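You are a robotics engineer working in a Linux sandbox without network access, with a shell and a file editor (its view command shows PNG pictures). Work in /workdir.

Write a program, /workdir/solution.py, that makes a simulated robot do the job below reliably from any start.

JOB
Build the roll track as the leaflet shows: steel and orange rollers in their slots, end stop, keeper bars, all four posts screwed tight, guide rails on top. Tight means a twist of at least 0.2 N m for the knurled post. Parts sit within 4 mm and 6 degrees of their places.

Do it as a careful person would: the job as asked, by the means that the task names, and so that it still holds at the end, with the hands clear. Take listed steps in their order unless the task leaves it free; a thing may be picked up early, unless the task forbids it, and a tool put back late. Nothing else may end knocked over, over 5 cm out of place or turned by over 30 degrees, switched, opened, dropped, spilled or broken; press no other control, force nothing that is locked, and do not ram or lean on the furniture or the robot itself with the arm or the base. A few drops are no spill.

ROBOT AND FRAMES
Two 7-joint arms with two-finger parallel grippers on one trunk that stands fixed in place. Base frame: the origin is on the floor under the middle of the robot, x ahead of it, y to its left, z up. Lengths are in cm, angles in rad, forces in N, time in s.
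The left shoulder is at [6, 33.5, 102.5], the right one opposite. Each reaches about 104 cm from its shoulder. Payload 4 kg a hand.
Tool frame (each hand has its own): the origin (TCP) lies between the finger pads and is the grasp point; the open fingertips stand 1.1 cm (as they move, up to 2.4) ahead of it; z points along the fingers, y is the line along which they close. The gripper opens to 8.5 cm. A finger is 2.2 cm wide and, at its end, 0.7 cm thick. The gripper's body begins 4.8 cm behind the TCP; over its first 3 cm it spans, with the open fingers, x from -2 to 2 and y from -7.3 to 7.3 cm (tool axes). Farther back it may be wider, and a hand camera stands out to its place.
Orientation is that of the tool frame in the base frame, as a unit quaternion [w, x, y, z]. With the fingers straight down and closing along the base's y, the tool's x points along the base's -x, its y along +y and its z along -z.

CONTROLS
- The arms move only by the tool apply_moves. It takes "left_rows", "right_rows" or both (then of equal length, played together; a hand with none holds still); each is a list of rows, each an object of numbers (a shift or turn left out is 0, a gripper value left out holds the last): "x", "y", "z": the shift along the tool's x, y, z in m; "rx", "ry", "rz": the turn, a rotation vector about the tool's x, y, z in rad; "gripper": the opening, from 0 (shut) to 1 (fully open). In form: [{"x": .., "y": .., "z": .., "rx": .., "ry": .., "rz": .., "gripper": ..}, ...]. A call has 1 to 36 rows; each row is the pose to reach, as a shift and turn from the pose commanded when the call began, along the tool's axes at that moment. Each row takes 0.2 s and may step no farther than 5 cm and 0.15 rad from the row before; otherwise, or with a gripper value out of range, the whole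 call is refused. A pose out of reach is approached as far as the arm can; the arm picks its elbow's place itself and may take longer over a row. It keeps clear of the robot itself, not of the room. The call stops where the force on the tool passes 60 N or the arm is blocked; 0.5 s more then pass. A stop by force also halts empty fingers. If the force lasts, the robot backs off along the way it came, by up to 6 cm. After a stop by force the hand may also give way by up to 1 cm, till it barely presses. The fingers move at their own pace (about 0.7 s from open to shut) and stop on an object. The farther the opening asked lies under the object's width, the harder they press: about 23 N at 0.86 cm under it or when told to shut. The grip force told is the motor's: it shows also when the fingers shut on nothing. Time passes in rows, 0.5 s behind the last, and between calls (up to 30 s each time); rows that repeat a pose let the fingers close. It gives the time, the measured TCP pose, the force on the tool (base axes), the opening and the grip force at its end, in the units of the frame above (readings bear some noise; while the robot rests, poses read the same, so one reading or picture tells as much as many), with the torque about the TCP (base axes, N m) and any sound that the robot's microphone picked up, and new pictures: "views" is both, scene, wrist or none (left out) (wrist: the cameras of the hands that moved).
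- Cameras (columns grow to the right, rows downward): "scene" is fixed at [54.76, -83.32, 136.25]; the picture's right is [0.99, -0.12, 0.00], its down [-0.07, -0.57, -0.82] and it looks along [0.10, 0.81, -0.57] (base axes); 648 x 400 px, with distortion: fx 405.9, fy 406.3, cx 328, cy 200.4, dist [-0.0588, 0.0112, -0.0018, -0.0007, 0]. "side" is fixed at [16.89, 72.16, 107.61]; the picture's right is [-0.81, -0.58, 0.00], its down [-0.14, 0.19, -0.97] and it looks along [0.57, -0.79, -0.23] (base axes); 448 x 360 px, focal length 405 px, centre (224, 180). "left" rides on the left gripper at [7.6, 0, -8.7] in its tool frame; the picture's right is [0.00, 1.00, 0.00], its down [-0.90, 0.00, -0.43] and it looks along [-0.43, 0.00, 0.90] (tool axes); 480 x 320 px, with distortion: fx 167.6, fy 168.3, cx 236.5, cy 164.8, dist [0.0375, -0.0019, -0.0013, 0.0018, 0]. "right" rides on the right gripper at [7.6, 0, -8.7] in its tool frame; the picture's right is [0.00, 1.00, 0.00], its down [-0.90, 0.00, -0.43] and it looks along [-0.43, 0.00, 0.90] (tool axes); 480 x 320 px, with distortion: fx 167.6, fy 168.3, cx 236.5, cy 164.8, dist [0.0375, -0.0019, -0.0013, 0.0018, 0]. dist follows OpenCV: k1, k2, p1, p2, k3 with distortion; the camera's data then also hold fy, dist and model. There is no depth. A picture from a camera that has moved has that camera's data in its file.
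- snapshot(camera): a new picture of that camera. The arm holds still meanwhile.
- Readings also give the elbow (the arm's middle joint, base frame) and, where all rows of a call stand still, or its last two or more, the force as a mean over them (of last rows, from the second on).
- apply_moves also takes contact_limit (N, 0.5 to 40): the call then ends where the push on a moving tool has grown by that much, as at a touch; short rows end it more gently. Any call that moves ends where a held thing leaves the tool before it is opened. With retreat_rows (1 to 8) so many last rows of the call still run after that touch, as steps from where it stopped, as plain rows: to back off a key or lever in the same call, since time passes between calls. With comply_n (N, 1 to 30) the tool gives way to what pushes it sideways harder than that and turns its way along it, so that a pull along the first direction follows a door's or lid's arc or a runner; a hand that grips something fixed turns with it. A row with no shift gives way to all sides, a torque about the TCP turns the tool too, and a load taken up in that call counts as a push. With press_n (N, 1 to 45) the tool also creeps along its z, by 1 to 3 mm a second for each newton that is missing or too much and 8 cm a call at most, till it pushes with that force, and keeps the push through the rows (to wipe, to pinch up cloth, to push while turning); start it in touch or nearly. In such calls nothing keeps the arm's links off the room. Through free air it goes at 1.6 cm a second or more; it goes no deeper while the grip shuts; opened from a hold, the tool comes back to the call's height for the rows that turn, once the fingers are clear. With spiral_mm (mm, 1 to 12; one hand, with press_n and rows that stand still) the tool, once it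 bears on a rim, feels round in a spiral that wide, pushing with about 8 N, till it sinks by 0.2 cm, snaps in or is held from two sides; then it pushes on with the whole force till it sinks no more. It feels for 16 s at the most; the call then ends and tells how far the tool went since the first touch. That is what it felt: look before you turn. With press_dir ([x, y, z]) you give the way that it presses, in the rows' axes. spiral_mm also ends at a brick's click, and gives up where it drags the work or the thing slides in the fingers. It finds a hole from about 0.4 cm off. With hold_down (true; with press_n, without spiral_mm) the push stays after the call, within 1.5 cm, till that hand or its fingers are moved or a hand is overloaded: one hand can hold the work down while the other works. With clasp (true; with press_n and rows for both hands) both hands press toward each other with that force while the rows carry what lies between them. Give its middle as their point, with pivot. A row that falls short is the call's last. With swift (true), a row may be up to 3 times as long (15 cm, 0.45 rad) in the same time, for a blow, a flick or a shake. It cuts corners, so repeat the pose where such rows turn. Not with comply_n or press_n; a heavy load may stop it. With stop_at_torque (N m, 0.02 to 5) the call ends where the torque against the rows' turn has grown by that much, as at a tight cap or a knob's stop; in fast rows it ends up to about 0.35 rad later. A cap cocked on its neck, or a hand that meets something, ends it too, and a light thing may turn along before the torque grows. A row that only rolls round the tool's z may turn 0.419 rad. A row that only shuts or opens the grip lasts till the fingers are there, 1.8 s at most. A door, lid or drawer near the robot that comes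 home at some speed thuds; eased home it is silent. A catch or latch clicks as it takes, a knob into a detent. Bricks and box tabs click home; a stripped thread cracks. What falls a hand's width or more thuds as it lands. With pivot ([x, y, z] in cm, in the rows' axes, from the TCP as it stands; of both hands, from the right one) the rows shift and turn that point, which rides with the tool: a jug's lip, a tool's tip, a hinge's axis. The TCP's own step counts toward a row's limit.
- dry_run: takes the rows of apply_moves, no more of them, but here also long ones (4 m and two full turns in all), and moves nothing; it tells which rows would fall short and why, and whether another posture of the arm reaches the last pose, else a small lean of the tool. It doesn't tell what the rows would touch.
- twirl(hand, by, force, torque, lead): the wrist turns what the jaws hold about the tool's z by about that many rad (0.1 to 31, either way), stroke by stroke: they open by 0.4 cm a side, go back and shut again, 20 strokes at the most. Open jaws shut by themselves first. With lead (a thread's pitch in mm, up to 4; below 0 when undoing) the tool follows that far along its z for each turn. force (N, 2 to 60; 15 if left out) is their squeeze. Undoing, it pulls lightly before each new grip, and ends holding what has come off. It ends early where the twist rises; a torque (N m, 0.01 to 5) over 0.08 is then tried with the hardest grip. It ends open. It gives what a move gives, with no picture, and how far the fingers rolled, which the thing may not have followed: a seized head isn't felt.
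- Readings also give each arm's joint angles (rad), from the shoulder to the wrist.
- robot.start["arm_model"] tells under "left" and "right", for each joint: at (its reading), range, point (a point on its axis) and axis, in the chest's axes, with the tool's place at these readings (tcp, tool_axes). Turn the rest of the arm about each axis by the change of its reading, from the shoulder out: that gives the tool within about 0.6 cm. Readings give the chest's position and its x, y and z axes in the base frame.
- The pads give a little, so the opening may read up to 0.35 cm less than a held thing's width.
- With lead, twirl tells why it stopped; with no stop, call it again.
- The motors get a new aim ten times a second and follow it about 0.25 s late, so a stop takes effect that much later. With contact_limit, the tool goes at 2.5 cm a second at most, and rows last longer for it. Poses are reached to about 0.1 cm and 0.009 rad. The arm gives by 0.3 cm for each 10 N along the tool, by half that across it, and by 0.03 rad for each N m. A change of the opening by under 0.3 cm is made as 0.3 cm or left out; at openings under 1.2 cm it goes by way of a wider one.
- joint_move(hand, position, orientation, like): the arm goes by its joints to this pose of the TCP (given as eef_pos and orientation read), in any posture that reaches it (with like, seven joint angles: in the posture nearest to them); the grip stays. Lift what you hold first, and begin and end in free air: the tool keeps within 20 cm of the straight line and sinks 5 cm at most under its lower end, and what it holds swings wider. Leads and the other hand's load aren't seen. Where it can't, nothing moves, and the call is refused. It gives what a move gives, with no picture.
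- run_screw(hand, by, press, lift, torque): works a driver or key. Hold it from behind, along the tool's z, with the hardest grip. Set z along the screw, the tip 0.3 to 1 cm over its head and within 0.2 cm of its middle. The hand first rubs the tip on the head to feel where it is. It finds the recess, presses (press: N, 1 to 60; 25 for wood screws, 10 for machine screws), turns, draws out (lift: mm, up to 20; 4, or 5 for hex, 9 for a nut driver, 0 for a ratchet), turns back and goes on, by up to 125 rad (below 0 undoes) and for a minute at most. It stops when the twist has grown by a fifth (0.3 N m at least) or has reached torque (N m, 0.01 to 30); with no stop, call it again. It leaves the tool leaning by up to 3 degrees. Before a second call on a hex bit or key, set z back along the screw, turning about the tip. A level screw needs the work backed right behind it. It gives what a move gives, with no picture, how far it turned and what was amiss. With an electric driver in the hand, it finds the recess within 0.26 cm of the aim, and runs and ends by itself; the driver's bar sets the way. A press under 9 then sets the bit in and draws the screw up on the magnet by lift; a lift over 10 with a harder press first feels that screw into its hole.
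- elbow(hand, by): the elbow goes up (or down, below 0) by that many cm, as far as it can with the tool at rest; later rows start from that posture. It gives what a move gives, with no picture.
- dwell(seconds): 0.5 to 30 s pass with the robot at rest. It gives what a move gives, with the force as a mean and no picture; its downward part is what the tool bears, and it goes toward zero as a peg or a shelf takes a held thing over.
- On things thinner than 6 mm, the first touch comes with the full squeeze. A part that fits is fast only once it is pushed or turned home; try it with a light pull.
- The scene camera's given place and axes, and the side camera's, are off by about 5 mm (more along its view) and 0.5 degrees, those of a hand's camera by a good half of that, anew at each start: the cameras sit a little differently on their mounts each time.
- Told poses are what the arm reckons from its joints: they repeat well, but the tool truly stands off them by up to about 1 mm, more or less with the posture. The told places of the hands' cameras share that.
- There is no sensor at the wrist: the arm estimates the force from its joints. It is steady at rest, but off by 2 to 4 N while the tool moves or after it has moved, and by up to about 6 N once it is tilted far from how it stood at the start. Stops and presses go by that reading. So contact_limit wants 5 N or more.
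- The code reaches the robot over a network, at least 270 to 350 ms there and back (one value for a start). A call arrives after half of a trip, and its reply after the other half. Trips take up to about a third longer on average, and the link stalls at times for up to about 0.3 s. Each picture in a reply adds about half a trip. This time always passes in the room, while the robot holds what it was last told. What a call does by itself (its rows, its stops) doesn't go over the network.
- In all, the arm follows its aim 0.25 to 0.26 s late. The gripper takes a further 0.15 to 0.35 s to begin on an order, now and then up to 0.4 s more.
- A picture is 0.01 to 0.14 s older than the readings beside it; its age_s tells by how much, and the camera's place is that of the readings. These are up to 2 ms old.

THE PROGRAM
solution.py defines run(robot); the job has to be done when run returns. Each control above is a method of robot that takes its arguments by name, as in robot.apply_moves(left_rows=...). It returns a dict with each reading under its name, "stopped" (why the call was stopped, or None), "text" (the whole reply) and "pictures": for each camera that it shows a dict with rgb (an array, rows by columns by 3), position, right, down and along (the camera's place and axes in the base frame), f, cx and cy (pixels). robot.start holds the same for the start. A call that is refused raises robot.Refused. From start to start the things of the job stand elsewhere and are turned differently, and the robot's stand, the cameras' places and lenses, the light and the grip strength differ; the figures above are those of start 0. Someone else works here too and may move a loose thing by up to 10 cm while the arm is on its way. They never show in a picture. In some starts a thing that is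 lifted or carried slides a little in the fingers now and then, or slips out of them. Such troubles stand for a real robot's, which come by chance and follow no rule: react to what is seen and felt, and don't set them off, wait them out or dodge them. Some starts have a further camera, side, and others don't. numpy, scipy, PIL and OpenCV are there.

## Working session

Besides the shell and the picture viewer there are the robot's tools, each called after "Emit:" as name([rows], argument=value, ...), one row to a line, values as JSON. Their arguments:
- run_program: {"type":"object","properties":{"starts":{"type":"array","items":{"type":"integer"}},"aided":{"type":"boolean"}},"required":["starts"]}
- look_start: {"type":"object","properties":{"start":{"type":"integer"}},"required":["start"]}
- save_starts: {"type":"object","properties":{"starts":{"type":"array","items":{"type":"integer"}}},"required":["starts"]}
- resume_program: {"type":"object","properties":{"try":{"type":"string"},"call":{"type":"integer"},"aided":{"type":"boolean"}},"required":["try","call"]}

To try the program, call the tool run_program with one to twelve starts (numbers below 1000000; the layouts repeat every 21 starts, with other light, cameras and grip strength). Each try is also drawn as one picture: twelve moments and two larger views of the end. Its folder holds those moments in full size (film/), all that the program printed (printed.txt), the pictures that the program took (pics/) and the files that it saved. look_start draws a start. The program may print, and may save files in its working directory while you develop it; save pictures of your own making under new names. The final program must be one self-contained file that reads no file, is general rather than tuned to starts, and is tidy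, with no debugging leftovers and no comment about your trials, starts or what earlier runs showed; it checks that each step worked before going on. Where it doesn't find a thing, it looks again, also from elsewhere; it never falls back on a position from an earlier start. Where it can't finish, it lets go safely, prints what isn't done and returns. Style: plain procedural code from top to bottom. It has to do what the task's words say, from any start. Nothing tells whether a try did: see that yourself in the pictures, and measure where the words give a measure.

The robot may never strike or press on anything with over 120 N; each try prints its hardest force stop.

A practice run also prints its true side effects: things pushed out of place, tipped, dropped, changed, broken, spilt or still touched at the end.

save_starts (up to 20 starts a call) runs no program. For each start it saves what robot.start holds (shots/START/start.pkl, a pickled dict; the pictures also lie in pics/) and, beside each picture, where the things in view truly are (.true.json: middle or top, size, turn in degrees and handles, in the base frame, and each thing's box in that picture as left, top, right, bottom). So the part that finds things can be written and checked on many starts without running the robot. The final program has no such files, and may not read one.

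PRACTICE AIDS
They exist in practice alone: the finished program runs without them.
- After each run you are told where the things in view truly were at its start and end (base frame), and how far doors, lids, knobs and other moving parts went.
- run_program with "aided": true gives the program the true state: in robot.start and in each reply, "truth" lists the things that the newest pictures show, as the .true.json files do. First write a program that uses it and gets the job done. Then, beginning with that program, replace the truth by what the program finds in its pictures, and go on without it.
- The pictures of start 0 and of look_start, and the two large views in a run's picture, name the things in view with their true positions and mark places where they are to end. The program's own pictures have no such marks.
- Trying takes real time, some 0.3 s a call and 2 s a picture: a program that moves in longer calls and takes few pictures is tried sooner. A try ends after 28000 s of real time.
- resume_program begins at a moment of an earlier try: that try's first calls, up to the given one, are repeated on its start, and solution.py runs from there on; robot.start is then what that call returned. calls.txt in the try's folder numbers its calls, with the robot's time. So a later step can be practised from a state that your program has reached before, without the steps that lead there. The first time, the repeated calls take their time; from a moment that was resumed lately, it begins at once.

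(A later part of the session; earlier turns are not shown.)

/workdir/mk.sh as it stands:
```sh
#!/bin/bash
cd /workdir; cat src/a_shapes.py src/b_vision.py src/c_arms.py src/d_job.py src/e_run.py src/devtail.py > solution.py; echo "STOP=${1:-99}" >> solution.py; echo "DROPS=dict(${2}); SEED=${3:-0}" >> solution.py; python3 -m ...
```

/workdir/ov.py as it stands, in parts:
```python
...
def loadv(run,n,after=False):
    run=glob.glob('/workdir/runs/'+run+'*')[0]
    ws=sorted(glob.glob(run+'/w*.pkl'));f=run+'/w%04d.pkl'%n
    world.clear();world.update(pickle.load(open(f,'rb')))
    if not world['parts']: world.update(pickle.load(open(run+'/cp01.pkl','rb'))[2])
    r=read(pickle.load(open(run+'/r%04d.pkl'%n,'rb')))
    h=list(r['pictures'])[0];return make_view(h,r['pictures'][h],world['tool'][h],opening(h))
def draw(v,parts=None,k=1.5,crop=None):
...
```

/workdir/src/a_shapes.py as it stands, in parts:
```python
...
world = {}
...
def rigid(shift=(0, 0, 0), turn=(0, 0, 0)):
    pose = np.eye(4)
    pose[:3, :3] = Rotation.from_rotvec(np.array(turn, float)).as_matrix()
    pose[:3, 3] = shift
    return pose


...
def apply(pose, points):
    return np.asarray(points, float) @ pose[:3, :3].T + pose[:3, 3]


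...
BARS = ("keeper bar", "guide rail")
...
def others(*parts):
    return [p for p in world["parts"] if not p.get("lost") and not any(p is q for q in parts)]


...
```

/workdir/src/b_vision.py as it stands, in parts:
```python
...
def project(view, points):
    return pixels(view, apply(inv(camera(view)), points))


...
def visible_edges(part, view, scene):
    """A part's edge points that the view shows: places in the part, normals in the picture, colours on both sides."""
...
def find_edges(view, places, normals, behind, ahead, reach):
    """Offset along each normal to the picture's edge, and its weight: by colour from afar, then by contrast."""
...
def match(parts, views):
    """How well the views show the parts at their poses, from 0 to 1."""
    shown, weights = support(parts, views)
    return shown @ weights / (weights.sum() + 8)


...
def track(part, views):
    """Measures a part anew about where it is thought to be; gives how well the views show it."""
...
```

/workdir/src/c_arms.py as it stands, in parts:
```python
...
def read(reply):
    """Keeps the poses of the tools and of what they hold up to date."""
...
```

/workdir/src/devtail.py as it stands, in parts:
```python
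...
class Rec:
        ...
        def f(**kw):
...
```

```bash
cd /workdir && sed -n 300,600p src/d_job.py; cat src/e_run.py; cat src/devtail.py
```

```text
# ---------------------------------------------------------------- moving the frame

def between(start, end, share):
    turn = wrap(yaw_of(end) - yaw_of(start))
    return flat(*(start + share * (end - start))[:3, 3], yaw_of(start) + share * turn)


def work_place():
    """Where the frame stands for the work: square to the robot, just inside the bench's near edge."""
    grid = bench_grid(0)
    lane = world["free"][:, np.abs(grid[0, :, 1]) < 30]
    edge = grid[np.argmax(lane.mean(1) > 0.5), 0, 0]
    frame = world["frame"]["pose"]
    return flat(edge + 9.8, np.clip(frame[1, 3], -1.5, 1.0), frame[2, 3], np.copysign(np.pi / 2, yaw_of(frame)))


def in_the_way(goal):
    poses = [between(world["frame"]["pose"], goal, share) for share in np.linspace(0.2, 1, 9)]
    return [part for part in loose_parts() if any(in_the_frame(part, pose) for pose in poses)]


def clear_lane(goal):
    """Sets aside what lies between the frame and its work place."""
    while in_the_way(goal):
        part = min(in_the_way(goal), key=lambda p: (middle(p)[1] > 0, middle(p)[0]))
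        pick(part, SIDE)
        set_down(part)
        if not in_the_way(goal):
            inspect()
            tidy()


def draw_frame_near():
    frame, goal = world["frame"], work_place()
    if norm((frame["pose"] - goal)[:2, 3]) < 1.5 and abs(wrap(yaw_of(frame["pose"]) - yaw_of(goal))) < rad(4):
        return
    tidy()
    clear_lane(goal)
    hand, _ = grasp(frame, SIDE)
    start, grip = frame["pose"], inv(world["tool"][hand]) @ frame["pose"]
    move({hand: goal @ inv(grip)}, pace=0.8)
    move({hand: world["tool"][hand]})
    now = world["tool"][hand] @ grip
    place(frame, flat(*now[:2, 3], start[2, 3], yaw_of(now)))
    set_opening(hand, 4.0)
    lift(hand)
    if track(frame, [look(hand)]) < SEEN or norm((frame["pose"] - goal)[:2, 3]) > 1.5:
        raise Setback("the frame did not follow the hand")


def push_frame_back():
    """Pushes the track back along the way that the frame came, with a shut hand at each end of its near side."""
    frame, home = world["frame"], world["home"]
    world["busy"] = frame
    start = frame["pose"]
    if norm((start - home)[:2, 3]) < 3.5:
        return
    facing = flat(0, 0, 0, np.copysign(np.pi / 2, start[0, 1]))

    def pushers(pose, gap):
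        return {hand: pose @ facing @ tool_pose((-9.0 - gap, 11.5 * side, 2.2), -side * rad(10), rad(35), 0)
                for hand, side in SIDE.items()}

    for hand in SIDE:
        lift(hand)
    move({hand: raised(pose, 13) for hand, pose in pushers(start, 1.5).items()}, 0)
    if track(frame, [look(hand) for hand in SIDE]) < SEEN:
        raise Setback("the track is not where it was")
    start = frame["pose"]
    if not move(pushers(start, 1.5), pace=0.5, contact_limit=8):
        raise Setback("the fingers met something beside the track")
    move(pushers(start, 0), pace=0.3)
    goal = between(start, home, 0.92)
    move(pushers(goal, 0), pace=0.3)
    place(frame, goal)
    move(pushers(goal, 3), pace=1.0)
    move({hand: raised(pose, 13) for hand, pose in pushers(goal, 3).items()}, pace=1.5)
    if track(frame, [look(hand) for hand in SIDE]) < SEEN or norm((frame["pose"] - home)[:2, 3]) > 3.5:
        raise Setback("the track did not slide back")


# ---------------------------------------------------------------- fitting parts to the frame

ACROSS = np.pi / 2
LEAFLET = ([("steel roller", flat(SLOTS[i], 0, 4.0, ACROSS)) for i in (0, 1, 3)]
           + [("orange roller", flat(SLOTS[i], 0, 4.0, ACROSS)) for i in (2, 4)]
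           + [("end stop", flat(13.9, 0, 3.0, ACROSS))]
           + [("keeper bar", flat(-1.4, y, 4.5)) for y in SIDES[::-1]]
           + [("post", flat(x, y, 5.4)) for y in SIDES[::-1] for x in STUDS]
           + [("guide rail", flat(-1.4, y, 9.8)) for y in SIDES[::-1]])
# Height over the seat at which a part is lined up, and at which it is let go.
HEIGHTS = {"steel roller": (2.2, 0.0), "orange roller": (2.2, 0.0), "end stop": (2.5, 0.0),
           "keeper bar": (2.7, 1.2), "post": (1.8, 0.3), "guide rail": (2.3, 0.0)}
# A post that has turned less than this is not yet down.
THREAD = 24.0


def seat_pose(seat, height=0.0):
    return raised(world["frame"]["pose"] @ seat, height)


def height_over(part, seat):
    return part["pose"][2, 3] - seat_pose(seat)[2, 3]


def sits(part, seat):
    """Whether both ends of the part are at their places, or just above them."""
    ends = np.array([(x, 0, 0) for x in ((0, 0) if part["kind"] == "post" else (-5, 5))])
    local = apply(inv(seat_pose(seat)) @ part["pose"], ends)
    error = local[np.argsort(local[:, 0])] - ends
    note("sits", part["kind"], norm(error[:, :2], axis=1).max().round(2), error[:, 2].round(2))
    upright = "roller" in part["kind"] or part["pose"][2, 2] > 0.98
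    return upright and norm(error[:, :2], axis=1).max() < 0.45 and np.abs(error[:, 2]).max() < 0.7


def measure_frame(view):
    frame = world["frame"]
    before = frame["pose"]
    fit(group(frame), [view], (0.3, 0.3, 0.02, 1e-4, 1e-4, 0.02), rigid(before[:3, 3]))
    score = match(group(frame), [view])
    note("frame", round(score, 2), (frame["pose"] - before)[:3, 3].round(2), round(np.degrees(wrap(yaw_of(frame["pose"]) - yaw_of(before))), 2))
    if score < 0.35:
        place(frame, before)
        world["busy"] = frame
        raise Setback("the frame is not where it was")


def line_up(part, seat, height):
    """Holds the part this high over its seat, going by a picture that shows both."""
    hand = part["hand"]
    for _ in range(4):
        view = look(hand)
        if measure_grip(part, view) < 0.35:
            raise Setback("the %s sits askew in the fingers" % part["kind"])
        measure_frame(view)
        goal = tool_for(part, seat_pose(seat, height))
        far = norm((goal - world["tool"][hand])[:3, 3]) > 0.7
        for _ in range(1 if far else 2):
            error = inv(world["tool"][hand]) @ goal
            if norm(error[:3, 3]) + 8 * norm(turn_of(error)) > 0.09:
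                move({hand: goal}, pace=1.0)
        if not far:
            return


def feel_in(hand):
    down = -world["tool"][hand][2, :3]
    call("apply_moves", **{hand + "_rows": [row()] * 3}, press_n=8, spiral_mm=3, press_dir=down.tolist())


def insert(part, seat):
    """Lowers the held part into its seat; where it bears on a rim it feels for the way in."""
    hand = part["hand"]
    hover, end = HEIGHTS[part["kind"]]
    travel(hand, tool_for(part, seat_pose(seat, hover)))
    for _ in range(3):
        line_up(part, seat, hover)
        move({hand: raised(world["tool"][hand], end - height_over(part, seat))}, pace=0.25, contact_limit=6)
        note("lowered", round(height_over(part, seat), 2))
        if height_over(part, seat) > end + 0.4:
            feel_in(hand)
            note("spiral", round(height_over(part, seat), 2))
        if height_over(part, seat) < end + 0.55:
            return
        move({hand: raised(world["tool"][hand], hover + 0.3 - height_over(part, seat))}, pace=0.5)
    raise Setback("the %s does not go into its seat" % part["kind"])


def tamping_pose(part, seat, hand, share):
    """The shut fingertips on top of the seated part, this share of the way from its middle to an end."""
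    length, _, top = BOUNDS[part["kind"]][1]
    point, yaw = apply(seat_pose(seat), (share * length, 0, top + 0.1)), yaw_of(seat_pose(seat))
    return min((tool_pose(point, yaw + flip, rad(10), 0) for flip in (0, np.pi)), key=lambda p: abs(twist(hand, p)))


def press_home(part, seat, hand):
    """Presses on the part with the shut fingertips, which also feels whether it is down."""
    for share in (0, 0.4, -0.4, 0):
        goal = tamping_pose(part, seat, hand, share)
        move({hand: raised(world["tool"][hand], goal[2, 3] + 2.2 - world["tool"][hand][2, 3])}, pace=1.0)
        move({hand: raised(goal, 2.2)}, 0, pace=0.7)
        set_opening(hand, 0)
        move({hand: goal}, pace=0.25, contact_limit=15)
        note("tamped", round(world["tool"][hand][2, 3] - goal[2, 3], 2))
        if share == 0 and world["tool"][hand][2, 3] < goal[2, 3] + 0.3:
            return
    raise Setback("the %s does not go down" % part["kind"])


def tighten(part, seat, hand):
    """Twirls the post down its thread till the twist rises, and ends with a stroke of the hardest grip."""
    roll = world["reply"][hand + "_joint angles"][6]
    knurl = (seat_pose(seat) @ HOLDS["post"][0]["tool"])[2, 3]
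    let_go(part)
    turned = rises = 0
    while turned < 2.5 * THREAD and rises < (1 if turned > THREAD else 3):
        reply = call("twirl", hand=hand, by=15.0, lead=1.0, force=30, torque=0.35)
        turned += reply["fingers rolled"]
        rises += bool(reply["stopped"]) or reply["fingers rolled"] < 13.4
        set_opening(hand, 4.0)
        move({hand: raised(world["tool"][hand], knurl - world["tool"][hand][2, 3])}, pace=0.25, contact_limit=8)
    note("turned", turned, rises)
    roll_by(hand, SIDE[hand] * (roll - world["reply"][hand + "_joint angles"][6]) - 1.4)
    held = set_opening(hand, 0) > 2.2
    roll_by(hand, 1.4, stop_at_torque=0.45)
    set_opening(hand, 4.0)
    lift(hand)
    if not (held and rises):
        raise Setback("the post does not get tight")


def open_seats():
    """The lines of the leaflet that are still to be done."""
    filled = [part["seat"][:3, 3] for part in group(world["frame"])[1:]]
    return [(kind, seat) for kind, seat in LEAFLET if all(norm(seat[:3, 3] - spot) > 1.5 for spot in filled)]


def hands_for(kind, seat):
    """The hands that reach a seat, the nearer one first."""
    tools = [seat_pose(seat, 5) @ hold["tool"] for hold in HOLDS[kind] if hold["cost"] <= HOLDS[kind][0]["cost"]
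             and not hold["turn over"]]
    hands = [hand for hand in SIDE if any(in_reach(hand, tool) for tool in tools)]
    return sorted(hands, key=lambda hand: -SIDE[hand] * seat_pose(seat)[1, 3])


def install_next():
    """Does the next line of the leaflet. A part that is found in the seat is only pressed home or tightened."""
    if len(open_seats()) == len(LEAFLET):
        draw_frame_near()
    kind, seat = open_seats()[0]
    there = [part for part in loose_parts(kind) if norm(middle(part) - seat_pose(seat)[:3, 3]) < 5 and sits(part, seat)]
    tidy(*there)
    hands = hands_for(kind, seat)
    choice = there or [part for part in loose_parts(kind) if grips(part, hands)]
    if not hands or not choice:
        raise RuntimeError("no hand reaches both a %s and its seat" % kind)
    part = max(choice, key=lambda p: middle(p)[1] * SIDE[hands[0]])
    if not there:
        hand = pick(part, hands)
        insert(part, seat)
    elif kind == "post":
        hand, _ = grasp(part, hands)
    else:
        world["busy"], hand = part, hands[0]
        travel(hand, tamping_pose(part, seat, hand, 0))
    if kind == "post":
        tighten(part, seat, hand)
    else:
        if not there:
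            release(part, 0.7)
        press_home(part, seat, hand)
        lift(hand)
    part["pose"] = seat_pose(seat)
    view = look(hand)
    measure_frame(view)
    if track(part, [view]) < SEEN or not sits(part, seat):
        raise Setback("the %s does not sit in its place" % kind)
    part["seat"] = inv(world["frame"]["pose"]) @ part["pose"]


def inspect():
    """Looks the track over from four sides; a part that is not in its place loses its seat."""
    world["busy"] = world["frame"]
    if not recheck(look_with_both(VIEWPOINTS[0]) + look_with_both(VIEWPOINTS[2])):
        raise Setback("the %s is not where it was" % lost_parts()[0]["kind"])


def begin(robot):
    parts = [{"kind": kind, "pose": flat(65, 0, BENCH), "lost": True} for kind in SHAPES for _ in range(COUNTS[kind])]
    world.clear()
    world.update({"robot": robot, "parts": parts, "frame": parts[0], "busy": parts[0], "tool": {}, "bench tone": {},
                  "mount": {hand: np.eye(4) for hand in SIDE}})
    read(robot.start)




def build():
    """Works through the leaflet, and does again what the last look shows not to be in its place."""
    for _ in range(2 * len(LEAFLET)):
        if open_seats():
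            persist(install_next)
        if not open_seats():
            persist(inspect)
        if not open_seats():
            return
    raise RuntimeError("parts do not stay in their places")


def stand_down():
    """Lays down what the hands still hold, and takes them clear of the bench."""
    for hand, step in product(SIDE, (empty, retire)):
        try:
            step(hand)
        except (Setback, RuntimeError, world["robot"].Refused) as trouble:
            print("While clearing the %s hand: %s" % (hand, trouble))


def run(robot):
    begin(robot)
    try:
        survey()
        build()
        persist(push_frame_back)
        print("The roll track is built.")
    except (Setback, RuntimeError, robot.Refused) as trouble:
        left_to_do = ["fit a " + kind for kind, _ in open_seats()] or ["check the track and push it back"]
        print("Stopped: %s. Not done: %s." % (trouble, ", ".join(left_to_do)))
    stand_down()

# ================= dev only
import pickle, os, sys, time, traceback
LOG = open('log.txt', 'a')
DEV = {'step': 0, 'drops': []}
def note(*a):
    with np.printoptions(suppress=True, linewidth=200):
        print(*a, file=LOG, flush=True)
class Rec:
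    def __init__(s, robot, n): s.robot, s.n = robot, n; s.start = robot.start; s.Refused = robot.Refused
    def __getattr__(s, name):
        def f(**kw):
            if 'views' in kw:
                pickle.dump(state(), open('w%04d.pkl' % (s.n + 1), 'wb'))
            r = getattr(s.robot, name)(**kw); s.n += 1
            hs = [h for h in SIDE if h + '_rows' in kw or kw.get('hand') == h or kw.get('camera') == h]
            opt = {k: v for k, v in kw.items() if 'rows' not in k and k not in ('hand', 'position', 'orientation', 'like', 'press_dir')}
            note(' #%d %.0fs %s' % (s.n, r['clock'], name), opt or '', *['%s n%d %s F%s w%.2f J%.1f,%.1f' % (h[0], len(kw.get(h + '_rows', '')), r[h + '_eef_pos'], r[h + '_ft_force'], r[h + '_width'], r[h + '_joint angles'][2], r[h + '_joint angles'][6]) for h in hs], (r['stopped'] or '')[:40], *[k for k in r if 'reach' in k])
            if name == 'twirl' or 'spiral_mm' in kw or (r['stopped'] and 'as much as was asked' not in r['stopped']) or 'sound' in r['text']:
                note('   TEXT', ' | '.join(l for l in r['text'].split('\n') if not l.startswith(('left_', 'right_', 'chest', 'clock')) and 'joints allow' not in l))
            if 'views' in kw:
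                pickle.dump(r, open('r%04d.pkl' % s.n, 'wb'))
            return r
        return f
def state():
    return {k: v for k, v in world.items() if k not in ('robot', 'reply')}
class Halt(Exception): pass
_persist, _survey, _run, _begin, _insert = persist, survey, run, begin, insert
def persist(step):
    DEV['step'] += 1
    note('== step', DEV['step'], step.__name__, [k for k, _ in open_seats()[:1]], 'after call', world['robot'].n)
    pickle.dump((world['robot'].n, DEV['step'], state()), open('cp%02d.pkl' % DEV['step'], 'wb'))
    if DEV['step'] >= STOP: raise Halt()
    return _persist(step)
def survey():
    if 'home' not in world: _survey()
def begin(robot):
    _begin(robot); n = 0
    if robot.start['clock'] > 0:
        n, first, w = pickle.load(open('/workdir/resume.pkl', 'rb')); world.update(w); DEV['step'] = first - 1
    world['robot'] = Rec(robot, n); read(robot.start)
def insert(part, seat):
    """drop test: lets the part fall on its way to the seat"""
    rng = np.random.default_rng([DEV['step'], SEED, int(abs(world['home'][0, 3]) * 10)])
    chance, s = rng.random(), min(1.0, 1.15 * rng.random())
    if chance < DROPS.get(part['kind'].split()[-1], 0) and DEV['step'] not in DEV['drops']:
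        DEV['drops'].append(DEV['step']); hand = part['hand']
        retire('left' if hand == 'right' else 'right')
        lift(hand); a = world['tool'][hand]; b = above_all(hand, tool_for(part, seat_pose(seat, 2)))
        w = inv(a) @ b
        move({hand: a @ rigid(w[:3, 3] * s, turn_of(w) * s)})
        note('DROP TEST', part['kind'], round(s, 2), middle(part).round(1))
        world['robot'].apply_moves(**{hand + '_rows': [row(width=part['width'] + 1.0)]})
        set_opening(hand, 0)
    return _insert(part, seat)
def run(robot):
    try: _run(robot)
    except Halt: pass
    except Exception:
        note(traceback.format_exc()); print(traceback.format_exc()[-200:])
```

```bash
cd /workdir && ls; cat ov.py; cat t_hold.py; cat res.sh; cat t_off.py
```

```text
__pycache__
col.py
dev.py
geo.py
geo2.py
lib0.py
mk.sh
ov.py
pics
res.sh
resume.pkl
runs
shots
shp.py
solution.py
src
src_v1
start0
t_along.py
t_any.py
t_cam.py
t_cls.py
t_col.py
t_dbg.py
t_hold.py
t_off.py
t_push.py
t_seat.py
t_seq.py
t_slide.py
t_stat.py
t_sv.py
t_thr.py
tools_list.py
vis0.py
import pickle,sys,glob
exec(''.join(open('/workdir/src/'+f).read() for f in('a_shapes.py','b_vision.py','c_arms.py','d_job.py')))
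np.set_printoptions(suppress=True,linewidth=200)
def note(*a): print(*a)
def loadv(run,n,after=False):
    run=glob.glob('/workdir/runs/'+run+'*')[0]
    ws=sorted(glob.glob(run+'/w*.pkl'));f=run+'/w%04d.pkl'%n
    world.clear();world.update(pickle.load(open(f,'rb')))
    if not world['parts']: world.update(pickle.load(open(run+'/cp01.pkl','rb'))[2])
    r=read(pickle.load(open(run+'/r%04d.pkl'%n,'rb')))
    h=list(r['pictures'])[0];return make_view(h,r['pictures'][h],world['tool'][h],opening(h))
def draw(v,parts=None,k=1.5,crop=None):
    im=cv2.resize(v['image'],None,fx=k,fy=k,interpolation=cv2.INTER_CUBIC)[:,:,::-1].clip(0,255)
    im=(255*(im/255)**.8).astype('u1').copy()
    for p in (world['parts'] if parts is None else parts):
        l=visible_edges(p,v,world['parts'])[0]
        if len(l):
          for q in project(v,apply(p['pose'],l)):
            x,y=int(round((q[0]+.5)*k-.5)),int(round((q[1]+.5)*k-.5));im[y:y+1+(k>2),x:x+1+(k>2)]=(0,0,255)
    return im
def refit(v):
    for p in world['parts']:
        if p.get('hand'): measure_grip(p,v)
    if 'frame' in world: fit([world['frame']],[v],(0.3, 0.3, 0.05, 1e-4, 1e-4, 0.02))
if __name__=='__main__':
    ims=[]
    for a in sys.argv[2:]:
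        v=loadv(sys.argv[1],int(a.rstrip('rn')))
        if a.endswith('r'): refit(v)
        im=draw(v,[] if a.endswith('n') else None)[:420];cv2.putText(im,a,(5,20),0,.7,(255,255,0),2);ims.append(im)
    if len(ims)%2: ims.append(0*ims[0])
    cv2.imwrite('/workdir/pics/a.png',np.vstack([np.hstack(ims[i:i+2]) for i in range(0,len(ims),2)]))
from ov import *
import ov,time
ov.note=lambda *a:None
world.update(pickle.load(open('/tmp/w_014_start30.pkl','rb')))
fr=world['frame'];place(fr,work_place())
for p in world['parts']:
    if p['kind'] in BARS: p['lost']=True
for kind,seat in LEAFLET:
    print(kind[:5],''.join(hand[0] for hand in SIDE if any(in_reach(hand, seat_pose(seat, 5) @ hold["tool"]) for hold in HOLDS[kind] if hold["cost"] <= HOLDS[kind][0]["cost"] and not hold["turn over"])),end='; ')
print()
for kind in ('post','keeper bar','guide rail','end stop'):
  p=[q for q in world['parts'] if q['kind']==kind][0];p['lost']=False;keep=p['pose']
  for rest in rests(kind)[1:]:
    for yaw in range(0,360,45):
      p['pose']=flat(60,48,BENCH,rad(yaw))@rest
      pl=grips(p,SIDE)
      if not pl: print(kind,yaw,'NONE');continue
      c,hand,pose,wide,hold=pl[0]
      g=inv(pose)@p['pose'];p.update(hand=hand,hold=hold,grip=g,taken=g,width=hold['width'])
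      try:
        x,y=parking_place(p);t=laying_pose(p,x,y);q=t@g
        print(kind,yaw,hand,round(c,2),hold['turn over'],'park',x,y,'up',q[2,:3].round(2),'low',(apply(q,BODIES[kind])[:,2].min()-BENCH).round(2),'twist',round(np.degrees(twist(hand,t))))
      except RuntimeError as e: print(kind,yaw,hold['turn over'],e)
      p['hand']=None
  p['pose']=keep;p['lost']=kind in BARS
#!/bin/bash
# res.sh run step stop
cd /workdir; cp runs/$1*/cp$(printf %02d $2).pkl resume.pkl; python3 -c "import pickle;print('call',pickle.load(open('resume.pkl','rb'))[0])"; ./mk.sh $3 "$4"
# offline check of the survey on recorded pictures
from ov import *
import ov,time
quiet=('track','sits','plan','mounts')
ov.note=lambda *a:print(a[1][:4],a[3],end='; ') if a[0]=='find' else None
for name in sys.argv[1:]:
    run=glob.glob('runs/'+name+'*')[0]
    class R: start=pickle.load(open(run+'/r0003.pkl','rb')) if glob.glob(run+'/r0003.pkl') else pickle.load(open(sorted(glob.glob(run+'/r0*.pkl'))[0],'rb'))
    begin(R);V=[]
    for f in sorted(glob.glob(run+'/r0*.pkl'))[:8]:
        r=read(pickle.load(open(f,'rb')));h=list(r['pictures'])[0];V.append(make_view(h,r['pictures'][h],world['tool'][h],opening(h)))
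    it=iter([V[i:i+2] for i in range(0,8,2)]);ov.look_with_both=lambda s:next(it);ov.swing=lambda *a:0
    t=time.time();survey();g=work_place();print(name,'survey %.0fs'%(time.time()-t),g[:3,3].round(1),[p['kind'] for p in in_the_way(g)])
```

```bash
cd /workdir && grep -n -B3 -A22 '#536 ' runs/017_start10/log.txt | cut -c1-220; python3 ov.py 017_start10 536 536n 540 542
```

```text
865- #533 1969s apply_moves  r n2 [63.26, -48.13, 90.29] F[0.3, -1.2, -0.8] w3.15 J0.1,0.8 
866- #534 1975s apply_moves {'contact_limit': 8} r n27 [63.37, -48.12, 76.81] F[-1.6, -1.7, 0.6] w3.15 J0.0,0.8 
867- #535 1977s apply_moves  r n1 [63.32, -48.11, 76.85] F[-0.9, -2.7, 0.3] w1.60 J0.0,0.8 
868: #536 1978s apply_moves {'views': 'wrist'} r n1 [63.32, -48.11, 76.85] F[-0.9, -2.7, 0.3] w1.60 J0.0,0.8 
869-track guide rail 0.88 [-0.54 -0.19  0.  ] 0.45
870- #537 1980s apply_moves {'contact_limit': 15} r n3 [63.39, -48.07, 77.81] F[0.0, -1.9, 1.0] w1.60 J0.0,0.8 
871- #538 1982s apply_moves  r n9 [63.3, -48.11, 90.71] F[0.1, -3.0, -0.6] w1.60 J0.1,0.8 
872- #539 1988s apply_moves  r n21 [54.76, 1.33, 90.35] F[-0.3, 0.2, -0.4] w1.60 J-0.2,1.0 
873- #540 1989s apply_moves {'views': 'wrist'} r n1 [54.76, 1.3, 90.38] F[-0.2, 0.3, -0.5] w1.60 J-0.2,1.0 
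874-grip guide rail 0.67 0.84 [1.03 0.06 0.01] loose 0.69 [ 1.16  0.07 -0.11] -2.7
875-frame 0.91 [-0.01 -0.03 -0.03] 0.05
876- #541 1991s apply_moves  r n2 [54.52, 0.19, 88.87] F[-0.2, -1.6, -0.7] w1.60 J-0.2,1.0 
877- #542 1992s apply_moves {'views': 'wrist'} r n1 [54.54, 0.2, 88.91] F[-0.1, -1.5, -0.6] w1.60 J-0.2,1.0 
878-grip guide rail 0.68 0.87 [1.54 0.03 0.02] loose 0.73 [ 0.26  0.04 -0.23] -1.5
879-frame 0.86 [-0.02 -0.02 -0.01] 0.04
880- #543 1995s apply_moves  r n2 [54.55, -0.35, 88.83] F[1.2, -1.7, -0.6] w1.60 J-0.2,1.0 
881- #544 1998s apply_moves {'contact_limit': 6} r n10 [54.56, -0.38, 87.8] F[-0.6, -2.2, 0.7] w1.60 J-0.2,1.0 stopped in row 7 (right hand): the force
882-lowered 1.3
883- #545 2005s apply_moves {'press_n': 8, 'spiral_mm': 3} r n3 [54.59, -0.33, 84.21] F[-1.1, -1.6, 1.2] w1.60 J-0.3,1.1 stopped in row 3 (right hand): it sank a
884-   TEXT the right tool went since the first touch: [-0.03, -0.1, -1.64] | stopped in row 3 (right hand): it sank and bears again, or is held from two sides; the commanded pose is now the measured one
885-spiral -2.1
886- #546 2007s apply_moves  r n1 [54.59, -0.33, 84.2] F[-1.4, -1.9, 0.3] w2.33 J-0.3,1.1 
887- #547 2009s apply_moves  r n6 [54.67, -0.38, 89.78] F[1.0, -2.0, -0.8] w2.33 J-0.3,1.1 
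888- #548 2010s apply_moves  r n2 [54.57, 0.61, 89.84] F[0.2, -1.2, 0.8] w0.00 J-0.3,1.0 
889- #549 2011s apply_moves  r n1 [54.54, 0.63, 89.83] F[-0.1, -0.9, 0.9] w0.00 J-0.3,1.0 
890- #550 2014s apply_moves {'contact_limit': 15} r n10 [54.57, 0.58, 87.51] F[-0.6, -4.0, -1.3] w0.00 J-0.3,1.0 
```

View /workdir/pics/a.png

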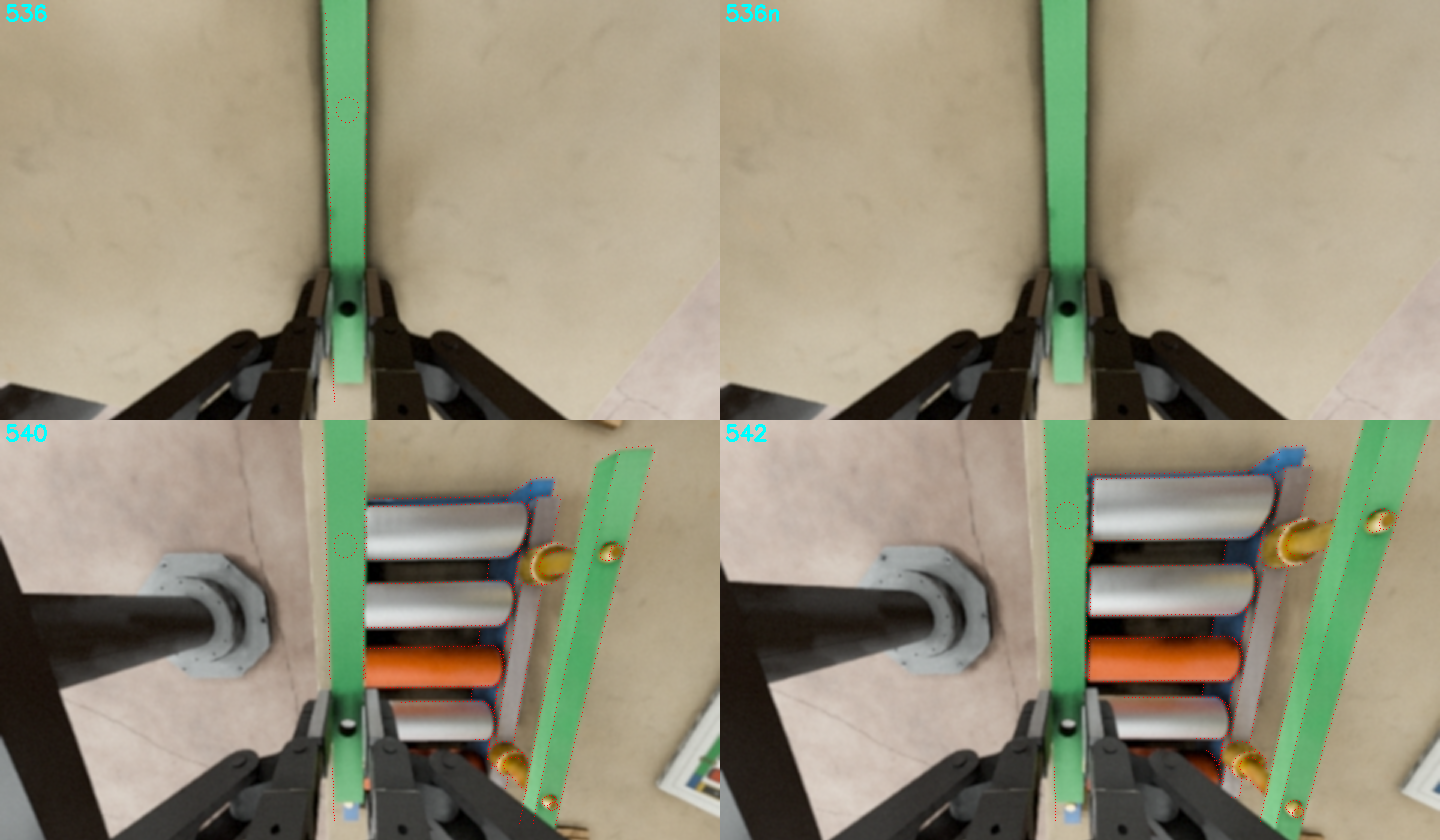

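```bash
cd /workdir && sed -n 815,868p runs/017_start10/log.txt | cut -c1-200; grep -n 'guide rail' runs/017_start10/log.txt | head -60 | cut -c1-160
```

```text
track guide rail 0.96 [0.01 0.   0.  ] -0.02
plan guide rail right -1.74 3.2 [ 65.56 -60.97  76.82] 0 None
 #501 1879s apply_moves  r n2 [65.57, -60.92, 90.29] F[-0.9, -2.9, 0.8] w3.20 J0.0,0.5 
 #502 1885s apply_moves {'contact_limit': 8} r n27 [65.53, -60.98, 76.81] F[0.6, -2.3, -0.7] w3.20 J-0.0,0.6 
 #503 1887s apply_moves  r n1 [65.58, -60.95, 76.8] F[0.4, -0.7, -0.4] w1.60 J-0.0,0.6 
 #504 1888s apply_moves {'views': 'wrist'} r n1 [65.58, -60.95, 76.8] F[0.4, -0.7, -0.4] w1.60 J-0.0,0.6 
track guide rail 0.93 [0.09 0.01 0.  ] -0.08
 #505 1890s apply_moves {'contact_limit': 15} r n3 [65.52, -60.94, 77.84] F[-1.3, -0.5, -0.3] w1.60 J-0.0,0.6 
 #506 1892s apply_moves  r n9 [65.54, -60.91, 90.53] F[-0.3, -1.2, 1.0] w1.60 J0.0,0.5 
 #507 1895s apply_moves  r n6 [63.24, -48.09, 90.58] F[-2.1, -2.6, 0.9] w1.60 J-0.1,0.7 
DROP TEST guide rail 0.21 [ 63.7 -47.9  88.4]
 #508 1896s apply_moves  r n1 [63.25, -48.09, 90.55] F[-2.1, -2.7, 1.1] w2.55 J-0.1,0.7 
 #509 1898s apply_moves  r n1 [63.25, -48.09, 90.55] F[-2.0, -2.7, 1.1] w0.00 J-0.1,0.7 
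SETBACK the guide rail slipped out of the fingers
 #510 1900s apply_moves  r n8 [55.39, -32.02, 94.92] F[-0.4, -0.7, 0.2] w8.47 J0.0,-0.0 
 #511 1902s apply_moves {'views': 'wrist'} r n1 [55.39, -32.02, 94.93] F[-0.5, -0.7, 0.2] w8.47 J0.0,-0.0 
 #512 1904s apply_moves  r n8 [47.3, -50.02, 94.96] F[-1.7, -1.3, -1.2] w8.47 J-0.0,0.7 
 #513 1905s apply_moves {'views': 'wrist'} r n1 [47.32, -49.98, 94.99] F[-1.5, -1.1, -1.1] w8.47 J-0.0,0.7 
 #514 1910s apply_moves  r n17 [61.73, -58.24, 94.91] F[-0.6, -2.0, -1.2] w8.47 J-0.3,2.0 
 #515 1911s apply_moves {'views': 'wrist'} r n1 [61.72, -58.23, 94.92] F[-0.7, -1.6, -0.7] w8.47 J-0.3,2.0 
find guide rail 106 2.53 [ 63.64 -47.99  74.61] [-0. -0.  1.] 19
track guide rail 0.98 [0. 0. 0.] 0.0
plan guide rail right -1.64 3.2 [ 63.24 -48.13  76.83] 19 None
 #516 1924s apply_moves  r n14 [63.3, -48.16, 90.39] F[-0.9, -1.4, 0.8] w3.25 J-0.0,0.7 
 #517 1925s apply_moves {'views': 'wrist'} r n1 [63.29, -48.16, 90.38] F[-0.9, -1.4, 0.7] w3.25 J-0.0,0.7 
track guide rail 0.96 [-0.01 -0.02 -0.  ] -0.06
plan guide rail right -1.64 3.2 [ 63.23 -48.15  76.83] 19 None
 #518 1926s apply_moves  r n2 [63.24, -48.07, 90.25] F[-1.1, -1.2, 0.9] w3.25 J-0.0,0.7 
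 #519 1932s apply_moves {'contact_limit': 8} r n27 [63.12, -48.16, 76.81] F[1.2, -1.5, 1.2] w3.25 J-0.0,0.8 
 #520 1934s apply_moves  r n1 [63.12, -48.16, 76.86] F[0.7, -0.9, 2.5] w1.60 J-0.0,0.8 
 #521 1935s apply_moves {'views': 'wrist'} r n1 [63.12, -48.16, 76.86] F[0.5, -2.4, 1.9] w1.60 J-0.0,0.8 
track guide rail 0.93 [0.05 0.02 0.  ] -0.1
 #522 1937s apply_moves {'contact_limit': 15} r n3 [63.2, -48.16, 77.91] F[0.8, -0.6, 0.3] w1.60 J-0.0,0.7 
 #523 1938s apply_moves  r n9 [63.18, -48.18, 83.32] F[-0.9, -0.6, 1.3] w0.00 J-0.0,0.7 stopped in row 5 (right hand): the held 
   TEXT stopped in row 5 (right hand): the held thing left the tool; the commanded pose is now the measured one
SETBACK the guide rail slipped out of the fingers
 #524 1940s apply_moves  r n5 [63.2, -48.22, 90.37] F[-0.4, -1.4, 0.2] w0.00 J-0.0,0.7 
 #525 1943s apply_moves  r n8 [55.31, -31.91, 94.89] F[-2.6, -1.9, -0.2] w8.53 J0.1,0.0 
 #526 1944s apply_moves {'views': 'wrist'} r n1 [55.32, -31.92, 94.88] F[-2.6, -1.8, -0.2] w8.53 J0.1,0.0 
 #527 1947s apply_moves  r n8 [47.52, -50.1, 94.99] F[0.7, -1.7, -0.5] w8.53 J0.1,0.7 
 #528 1948s apply_moves {'views': 'wrist'} r n1 [47.54, -50.08, 95.02] F[0.4, -1.4, 0.0] w8.53 J0.1,0.7 
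 #529 1952s apply_moves  r n17 [61.68, -58.19, 94.86] F[-0.7, -1.9, 1.5] w8.53 J-0.2,2.0 
 #530 1954s apply_moves {'views': 'wrist'} r n1 [61.69, -58.19, 94.88] F[-0.7, -1.8, 1.6] w8.53 J-0.2,2.0 
find guide rail 106 2.55 [ 63.66 -48.03  74.61] [-0. -0.  1.] 20
track guide rail 0.98 [0. 0. 0.] 0.0
plan guide rail right -1.64 3.2 [ 63.27 -48.17  76.82] 20 None
 #531 1966s apply_moves  r n13 [63.3, -48.2, 90.32] F[-0.2, -0.9, -1.0] w3.15 J0.1,0.8 
 #532 1967s apply_moves {'views': 'wrist'} r n1 [63.31, -48.21, 90.29] F[-0.2, -1.0, -1.0] w3.15 J0.1,0.8 
track guide rail 0.96 [0.03 0.02 0.  ] -0.09
plan guide rail right -1.64 3.2 [ 63.3  -48.14  76.82] 20 None
 #533 1969s apply_moves  r n2 [63.26, -48.13, 90.29] F[0.3, -1.2, -0.8] w3.15 J0.1,0.8 
 #534 1975s apply_moves {'contact_limit': 8} r n27 [63.37, -48.12, 76.81] F[-1.6, -1.7, 0.6] w3.15 J0.0,0.8 
 #535 1977s apply_moves  r n1 [63.32, -48.11, 76.85] F[-0.9, -2.7, 0.3] w1.60 J0.0,0.8 
 #536 1978s apply_moves {'views': 'wrist'} r n1 [63.32, -48.11, 76.85] F[-0.9, -2.7, 0.3] w1.60 J0.0,0.8 
18:find guide rail 4 1.78 [55.43 14.74 74.6 ] [0. 0. 1.] 88
19:find guide rail 4 1.46 [ 53.93 -18.47  74.6 ] [ 0. -0.  1.] 88
32:plan guide rail right -1.43 3.2 [ 54.32 -19.2   76.82] 88 None
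36:track guide rail 0.97 [ 0.03 -0.    0.  ] -0.0
37:plan guide rail right -1.43 3.2 [ 54.35 -19.2   76.82] 88 None
42:track guide rail 0.56 [0.06 0.06 0.  ] 0.11
47:grip guide rail 0.85 0.93 [-0.03  0.03  0.01] loose 0.86 [-0.03  0.02  0.1 ] 0.2
71:plan guide rail left -1.38 3.2 [55.22 15.   76.82] -93 None
75:track guide rail 0.97 [ 0.06 -0.02  0.  ] -0.13
76:plan guide rail left -1.38 3.2 [55.28 14.98 76.82] -93 None
81:track guide rail 0.93 [0.04 0.01 0.  ] -0.17
86:grip guide rail 0.87 0.93 [-0.02  0.    0.01] loose 0.88 [-0.02  0.    0.07] 0.1
395:track guide rail 0.94 [-0.03 -0.04  0.  ] 0.09
459:track guide rail 0.98 [-0.02  0.1   0.01] 0.01
574:track guide rail 0.94 [-0.01  0.01  0.  ] -0.05
773:== step 13 install_next ['guide rail'] after call 474
774:plan guide rail left -1.74 3.2 [65.55 61.08 76.83] 0 None
778:track guide rail 0.96 [-0.01 -0.05  0.  ] -0.03
779:plan guide rail left -1.74 3.2 [65.54 61.03 76.83] 0 None
784:track guide rail 0.93 [ 0.09 -0.02  0.  ] -0.1
789:grip guide rail 0.74 0.92 [-0.01  0.01 -0.02] loose 0.79 [-0.05  0.02 -0.2 ] 0.6
793:grip guide rail 0.76 0.91 [-0.03 -0.02 -0.02] loose 0.82 [-0.05 -0.01 -0.22] 0.3
808:track guide rail 0.94 [0.04 0.07 0.  ] 0.09
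809:sits guide rail 0.09 [-0.01 -0.01]
810:== step 14 install_next ['guide rail'] after call 497
811:plan guide rail right -1.74 3.2 [ 65.55 -60.97  76.82] 0 None
815:track guide rail 0.96 [0.01 0.   0.  ] -0.02
816:plan guide rail right -1.74 3.2 [ 65.56 -60.97  76.82] 0 None
821:track guide rail 0.93 [0.09 0.01 0.  ] -0.08
825:DROP TEST guide rail 0.21 [ 63.7 -47.9  88.4]
828:SETBACK the guide rail slipped out of the fingers
835:find guide rail 106 2.53 [ 63.64 -47.99  74.61] [-0. -0.  1.] 19
836:track guide rail 0.98 [0. 0. 0.] 0.0
837:plan guide rail right -1.64 3.2 [ 63.24 -48.13  76.83] 19 None
840:track guide rail 0.96 [-0.01 -0.02 -0.  ] -0.06
841:plan guide rail right -1.64 3.2 [ 63.23 -48.15  76.83] 19 None
846:track guide rail 0.93 [0.05 0.02 0.  ] -0.1
850:SETBACK the guide rail slipped out of the fingers
858:find guide rail 106 2.55 [ 63.66 -48.03  74.61] [-0. -0.  1.] 20
859:track guide rail 0.98 [0. 0. 0.] 0.0
860:plan guide rail right -1.64 3.2 [ 63.27 -48.17  76.82] 20 None
863:track guide rail 0.96 [0.03 0.02 0.  ] -0.09
864:plan guide rail right -1.64 3.2 [ 63.3  -48.14  76.82] 20 None
869:track guide rail 0.88 [-0.54 -0.19  0.  ] 0.45
874:grip guide rail 0.67 0.84 [1.03 0.06 0.01] loose 0.69 [ 1.16  0.07 -0.11] -2.7
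878:grip guide rail 0.68 0.87 [1.54 0.03 0.02] loose 0.73 [ 0.26  0.04 -0.23] -1.5
895:track guide rail 0.67 [0.12 0.88 0.  ] 2.33
896:sits guide rail 0.93 [0.01 0.01]
897:SETBACK the guide rail does not sit in its place
906:find guide rail 106 2.04 [54.67  6.88 85.21] [ 0.41 -0.01  0.91] 90
907:track guide rail 0.95 [-0. -0.  0.] 0.0
908:plan guide rail left -1.21 3.2 [54.64  6.35 87.4 ] -90 None
912:track guide rail 0.9 [ 0.02 -0.08 -0.  ] 0.0
913:plan guide rail left -1.21 3.2 [54.66  6.27 87.4 ] -90 None
918:track guide rail 0.83 [ 0.06 -0.02  0.  ] -0.15
923:grip guide rail 0.81 0.93 [-0.03  0.01  0.02] loose 0.87 [-0.02  0.    0.16] -0.2
928:plan guide rail left -1.74 3.2 [65.6  60.97 76.82] 0 None
931:track guide rail 0.96 [-0.    0.07  0.  ] -0.27
932:plan guide rail left -1.74 3.2 [65.6  61.05 76.82] 0 None
937:track guide rail 0.93 [0.05 0.09 0.  ] -0.08
```

```bash
cd /workdir && python3 ov.py 017_start10 521 532 536 528; sed -n 533,536p runs/017_start10/calls.txt | cut -c1-300
```

```text
533 1968.8 s apply_moves
534 1975.3 s apply_moves
535 1976.9 s apply_moves
536 1978.0 s apply_moves
```

View /workdir/pics/a.png

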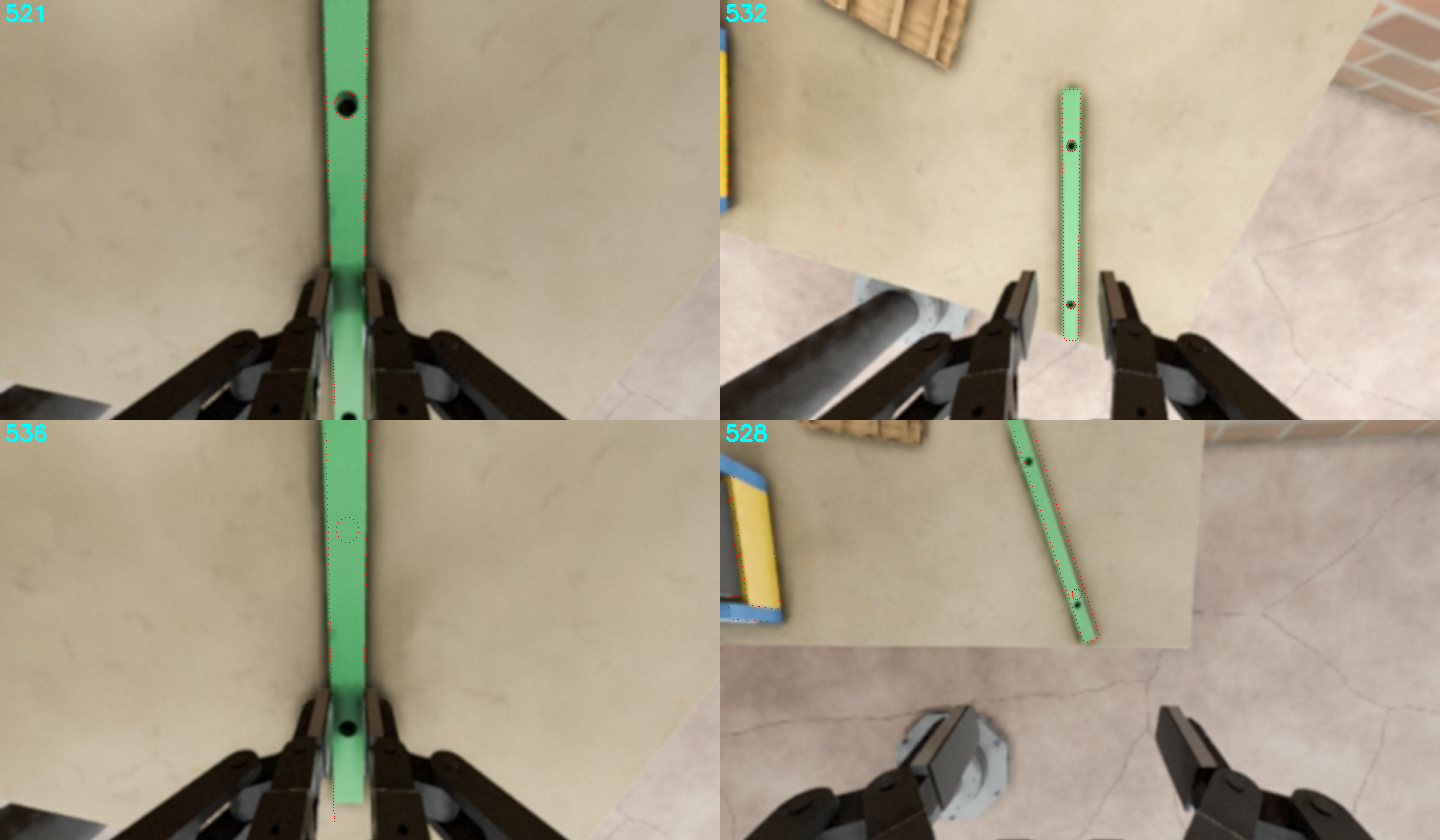

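```bash
cd /workdir && cat > t_hole.py <<'E'
from ov import *
import ov,re
ov.note=lambda *a:None
def rim(part, view):
    local, normals, behind, ahead = visible_edges(part, view, others())
    k = (behind == "hole") | (ahead == "hole")
    if k.sum() < 1: return 0,-1
    _, w = find_edges(view, project(view, apply(part["pose"], local[k])), normals[k], behind[k], ahead[k], 2)
    return int(k.sum()), round(float(w.mean()),2)
for run in sorted(glob.glob('runs/01[3-7]*')):
    try: L=open(run+'/log.txt').read().split('\n')
    except: continue
    out=[]
    for i,l in enumerate(L):
        m=re.match(r" #(\d+) .*views.* w(\d\.\d+) ",l)
        if m and float(m[2])<2.3 and float(m[2])>0.5 and re.match('(along|track (guide|keeper|end))',L[i+1]) and ' n1 ' in L[i-1]:
            try: v=loadv(run.split('/')[1],int(m[1]))
            except Exception as e: continue
            p=world['busy']
            if p['kind'] not in BARS+('end stop',): continue
            track(p,[v]);a=rim(p,v);keep=p['pose'];b=[]
            for s in (2.5,-4):
                p['pose']=keep@rigid((s,0,0));b.append(rim(p,v)[1])
            out.append('%s%s:%d/%.2f(%.2f)'%(p['kind'][0],m[1],a[0],a[1],max(b)))
    print(run[5:],' '.join(out))
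E
python3 t_hole.py
```

```text
014_start21 g21:16/0.89(0.06) k33:16/0.88(0.06) g46:16/0.83(0.08) k58:22/0.78(0.05)
014_start30 g21:16/0.89(0.04) k33:16/0.69(0.04) g46:16/0.91(0.07) k58:16/0.82(0.08)
014_start31 g21:16/0.80(0.05) k33:16/0.83(0.04) g46:16/0.22(0.03) k58:16/0.84(0.07)
014_start33 g21:16/0.25(0.05) k33:18/0.83(0.06) k45:20/0.65(0.03) g58:16/0.86(0.06) k70:20/0.78(0.06)
014_start34 g21:16/0.91(0.08) k33:32/0.79(0.08) g46:16/0.93(0.05) k58:16/0.90(0.05)
014_start37 g21:22/0.34(0.05) k33:26/0.79(0.04) g46:16/0.95(0.09) k58:16/0.87(0.03)
014_start40 g21:16/0.88(0.03) k33:14/0.96(0.14) g46:16/0.94(0.08) k58:32/0.85(0.13)
014_start41 g21:16/0.93(0.07) k33:16/0.88(0.07) g46:16/0.94(0.07)
014_start51 g21:16/0.94(0.06) k33:18/0.81(0.04) g46:16/0.34(0.04) k58:20/0.77(0.04)
014_start54 g21:16/0.89(0.03) k33:16/0.84(0.03) g46:16/0.97(0.04) k58:16/0.98(0.05)
014_start58 g30:16/0.87(0.09) k42:16/0.79(0.08) g55:16/0.91(0.11) k67:16/0.93(0.07)
014_start61 g21:16/0.92(0.04) k33:15/0.97(0.17) g46:16/0.78(0.11) k58:20/0.91(0.12)
015_start30 g21:16/0.74(0.04) k34:16/0.72(0.04) g48:16/0.93(0.08) k61:16/0.88(0.07) e224:32/0.76(0.13) k246:16/0.79(0.09) k266:16/0.70(0.04)
015_start41 g33:16/0.89(0.09) k47:16/0.88(0.06) g61:16/0.91(0.07) k74:27/0.92(0.10) e213:32/0.83(0.06) k234:16/0.92(0.04) k254:16/0.93(0.08) g361:16/0.87(0.07) g383:16/0.86(0.09)
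015_start5 g21:13/0.62(0.08) g35:16/0.97(0.08) k48:28/0.81(0.03) g62:16/0.90(0.07) k75:16/0.91(0.13) e210:32/0.76(0.07) k232:20/0.87(0.07) k254:16/0.95(0.02) g363:16/0.86(0.05) g385:16/0.88(0.02)
016_start10 g21:16/0.86(0.03) k35:16/0.73(0.04) g49:16/0.90(0.09) k62:16/0.92(0.03)
016_start40 g21:16/0.89(0.03) k34:14/0.92(0.18) g48:16/0.94(0.07) k61:32/0.88(0.11) e214:32/0.75(0.05) e230:32/0.68(0.20) e243:32/0.82(0.10) k263:16/0.78(0.07) k283:16/0.96(0.03) g395:16/0.89(0.05) g415:16/0.82(0.03) g431:16/0.94(0.03)
016_start9 g21:16/0.95(0.04) k34:16/0.86(0.05) g48:23/0.81(0.07) k61:25/0.85(0.07) e240:32/0.78(0.10) k262:24/0.81(0.06) k284:16/0.90(0.06) k300:16/0.95(0.06)
017_start10 g21:16/0.87(0.03) k35:16/0.78(0.04) g50:16/0.93(0.08) k64:18/0.81(0.03) e233:32/0.68(0.13) e250:32/0.65(0.16) k271:16/0.89(0.03) k288:16/0.88(0.02) k309:16/0.89(0.05) g481:16/0.88(0.05) g504:16/0.94(0.04) g521:16/0.96(0.06) g536:16/0.03(0.07) g566:16/0.86(0.03) g580:16/0.79(0.06)
017_start33 g21:16/0.93(0.05) k35:16/0.88(0.04) g50:16/0.89(0.09) k64:16/0.83(0.05) e257:32/0.71(0.12) e274:32/0.63(0.10) k296:16/0.86(0.04) k317:16/0.94(0.07)
017_start9 g21:16/0.94(0.05) k35:16/0.87(0.06) g50:21/0.84(0.06) k64:24/0.81(0.06) e238:32/0.82(0.08) e252:32/0.83(0.05) k275:26/0.79(0.06) k297:16/0.92(0.04)
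```

```bash
cd /workdir && cat > t_tmp.py <<'E'
from ov import *
ims=[]
for run,n in (('014_start31',46),('014_start33',21),('014_start37',21),('014_start51',46)):
    v=loadv(run,n);p=world['busy'];track(p,[v]);ims.append(draw(v,[p],k=3)[:600,480:960])
cv2.imwrite('pics/a.png',np.hstack(ims))
E
python3 t_tmp.py
```

```text
track guide rail 0.92 [-0.03  0.19  0.  ] -0.33
track guide rail 0.61 [ 0.07 -0.18  0.  ] -0.04
track guide rail 0.87 [-0.03 -0.13  0.  ] -0.11
track guide rail 0.93 [0.01 0.11 0.  ] 0.04
```

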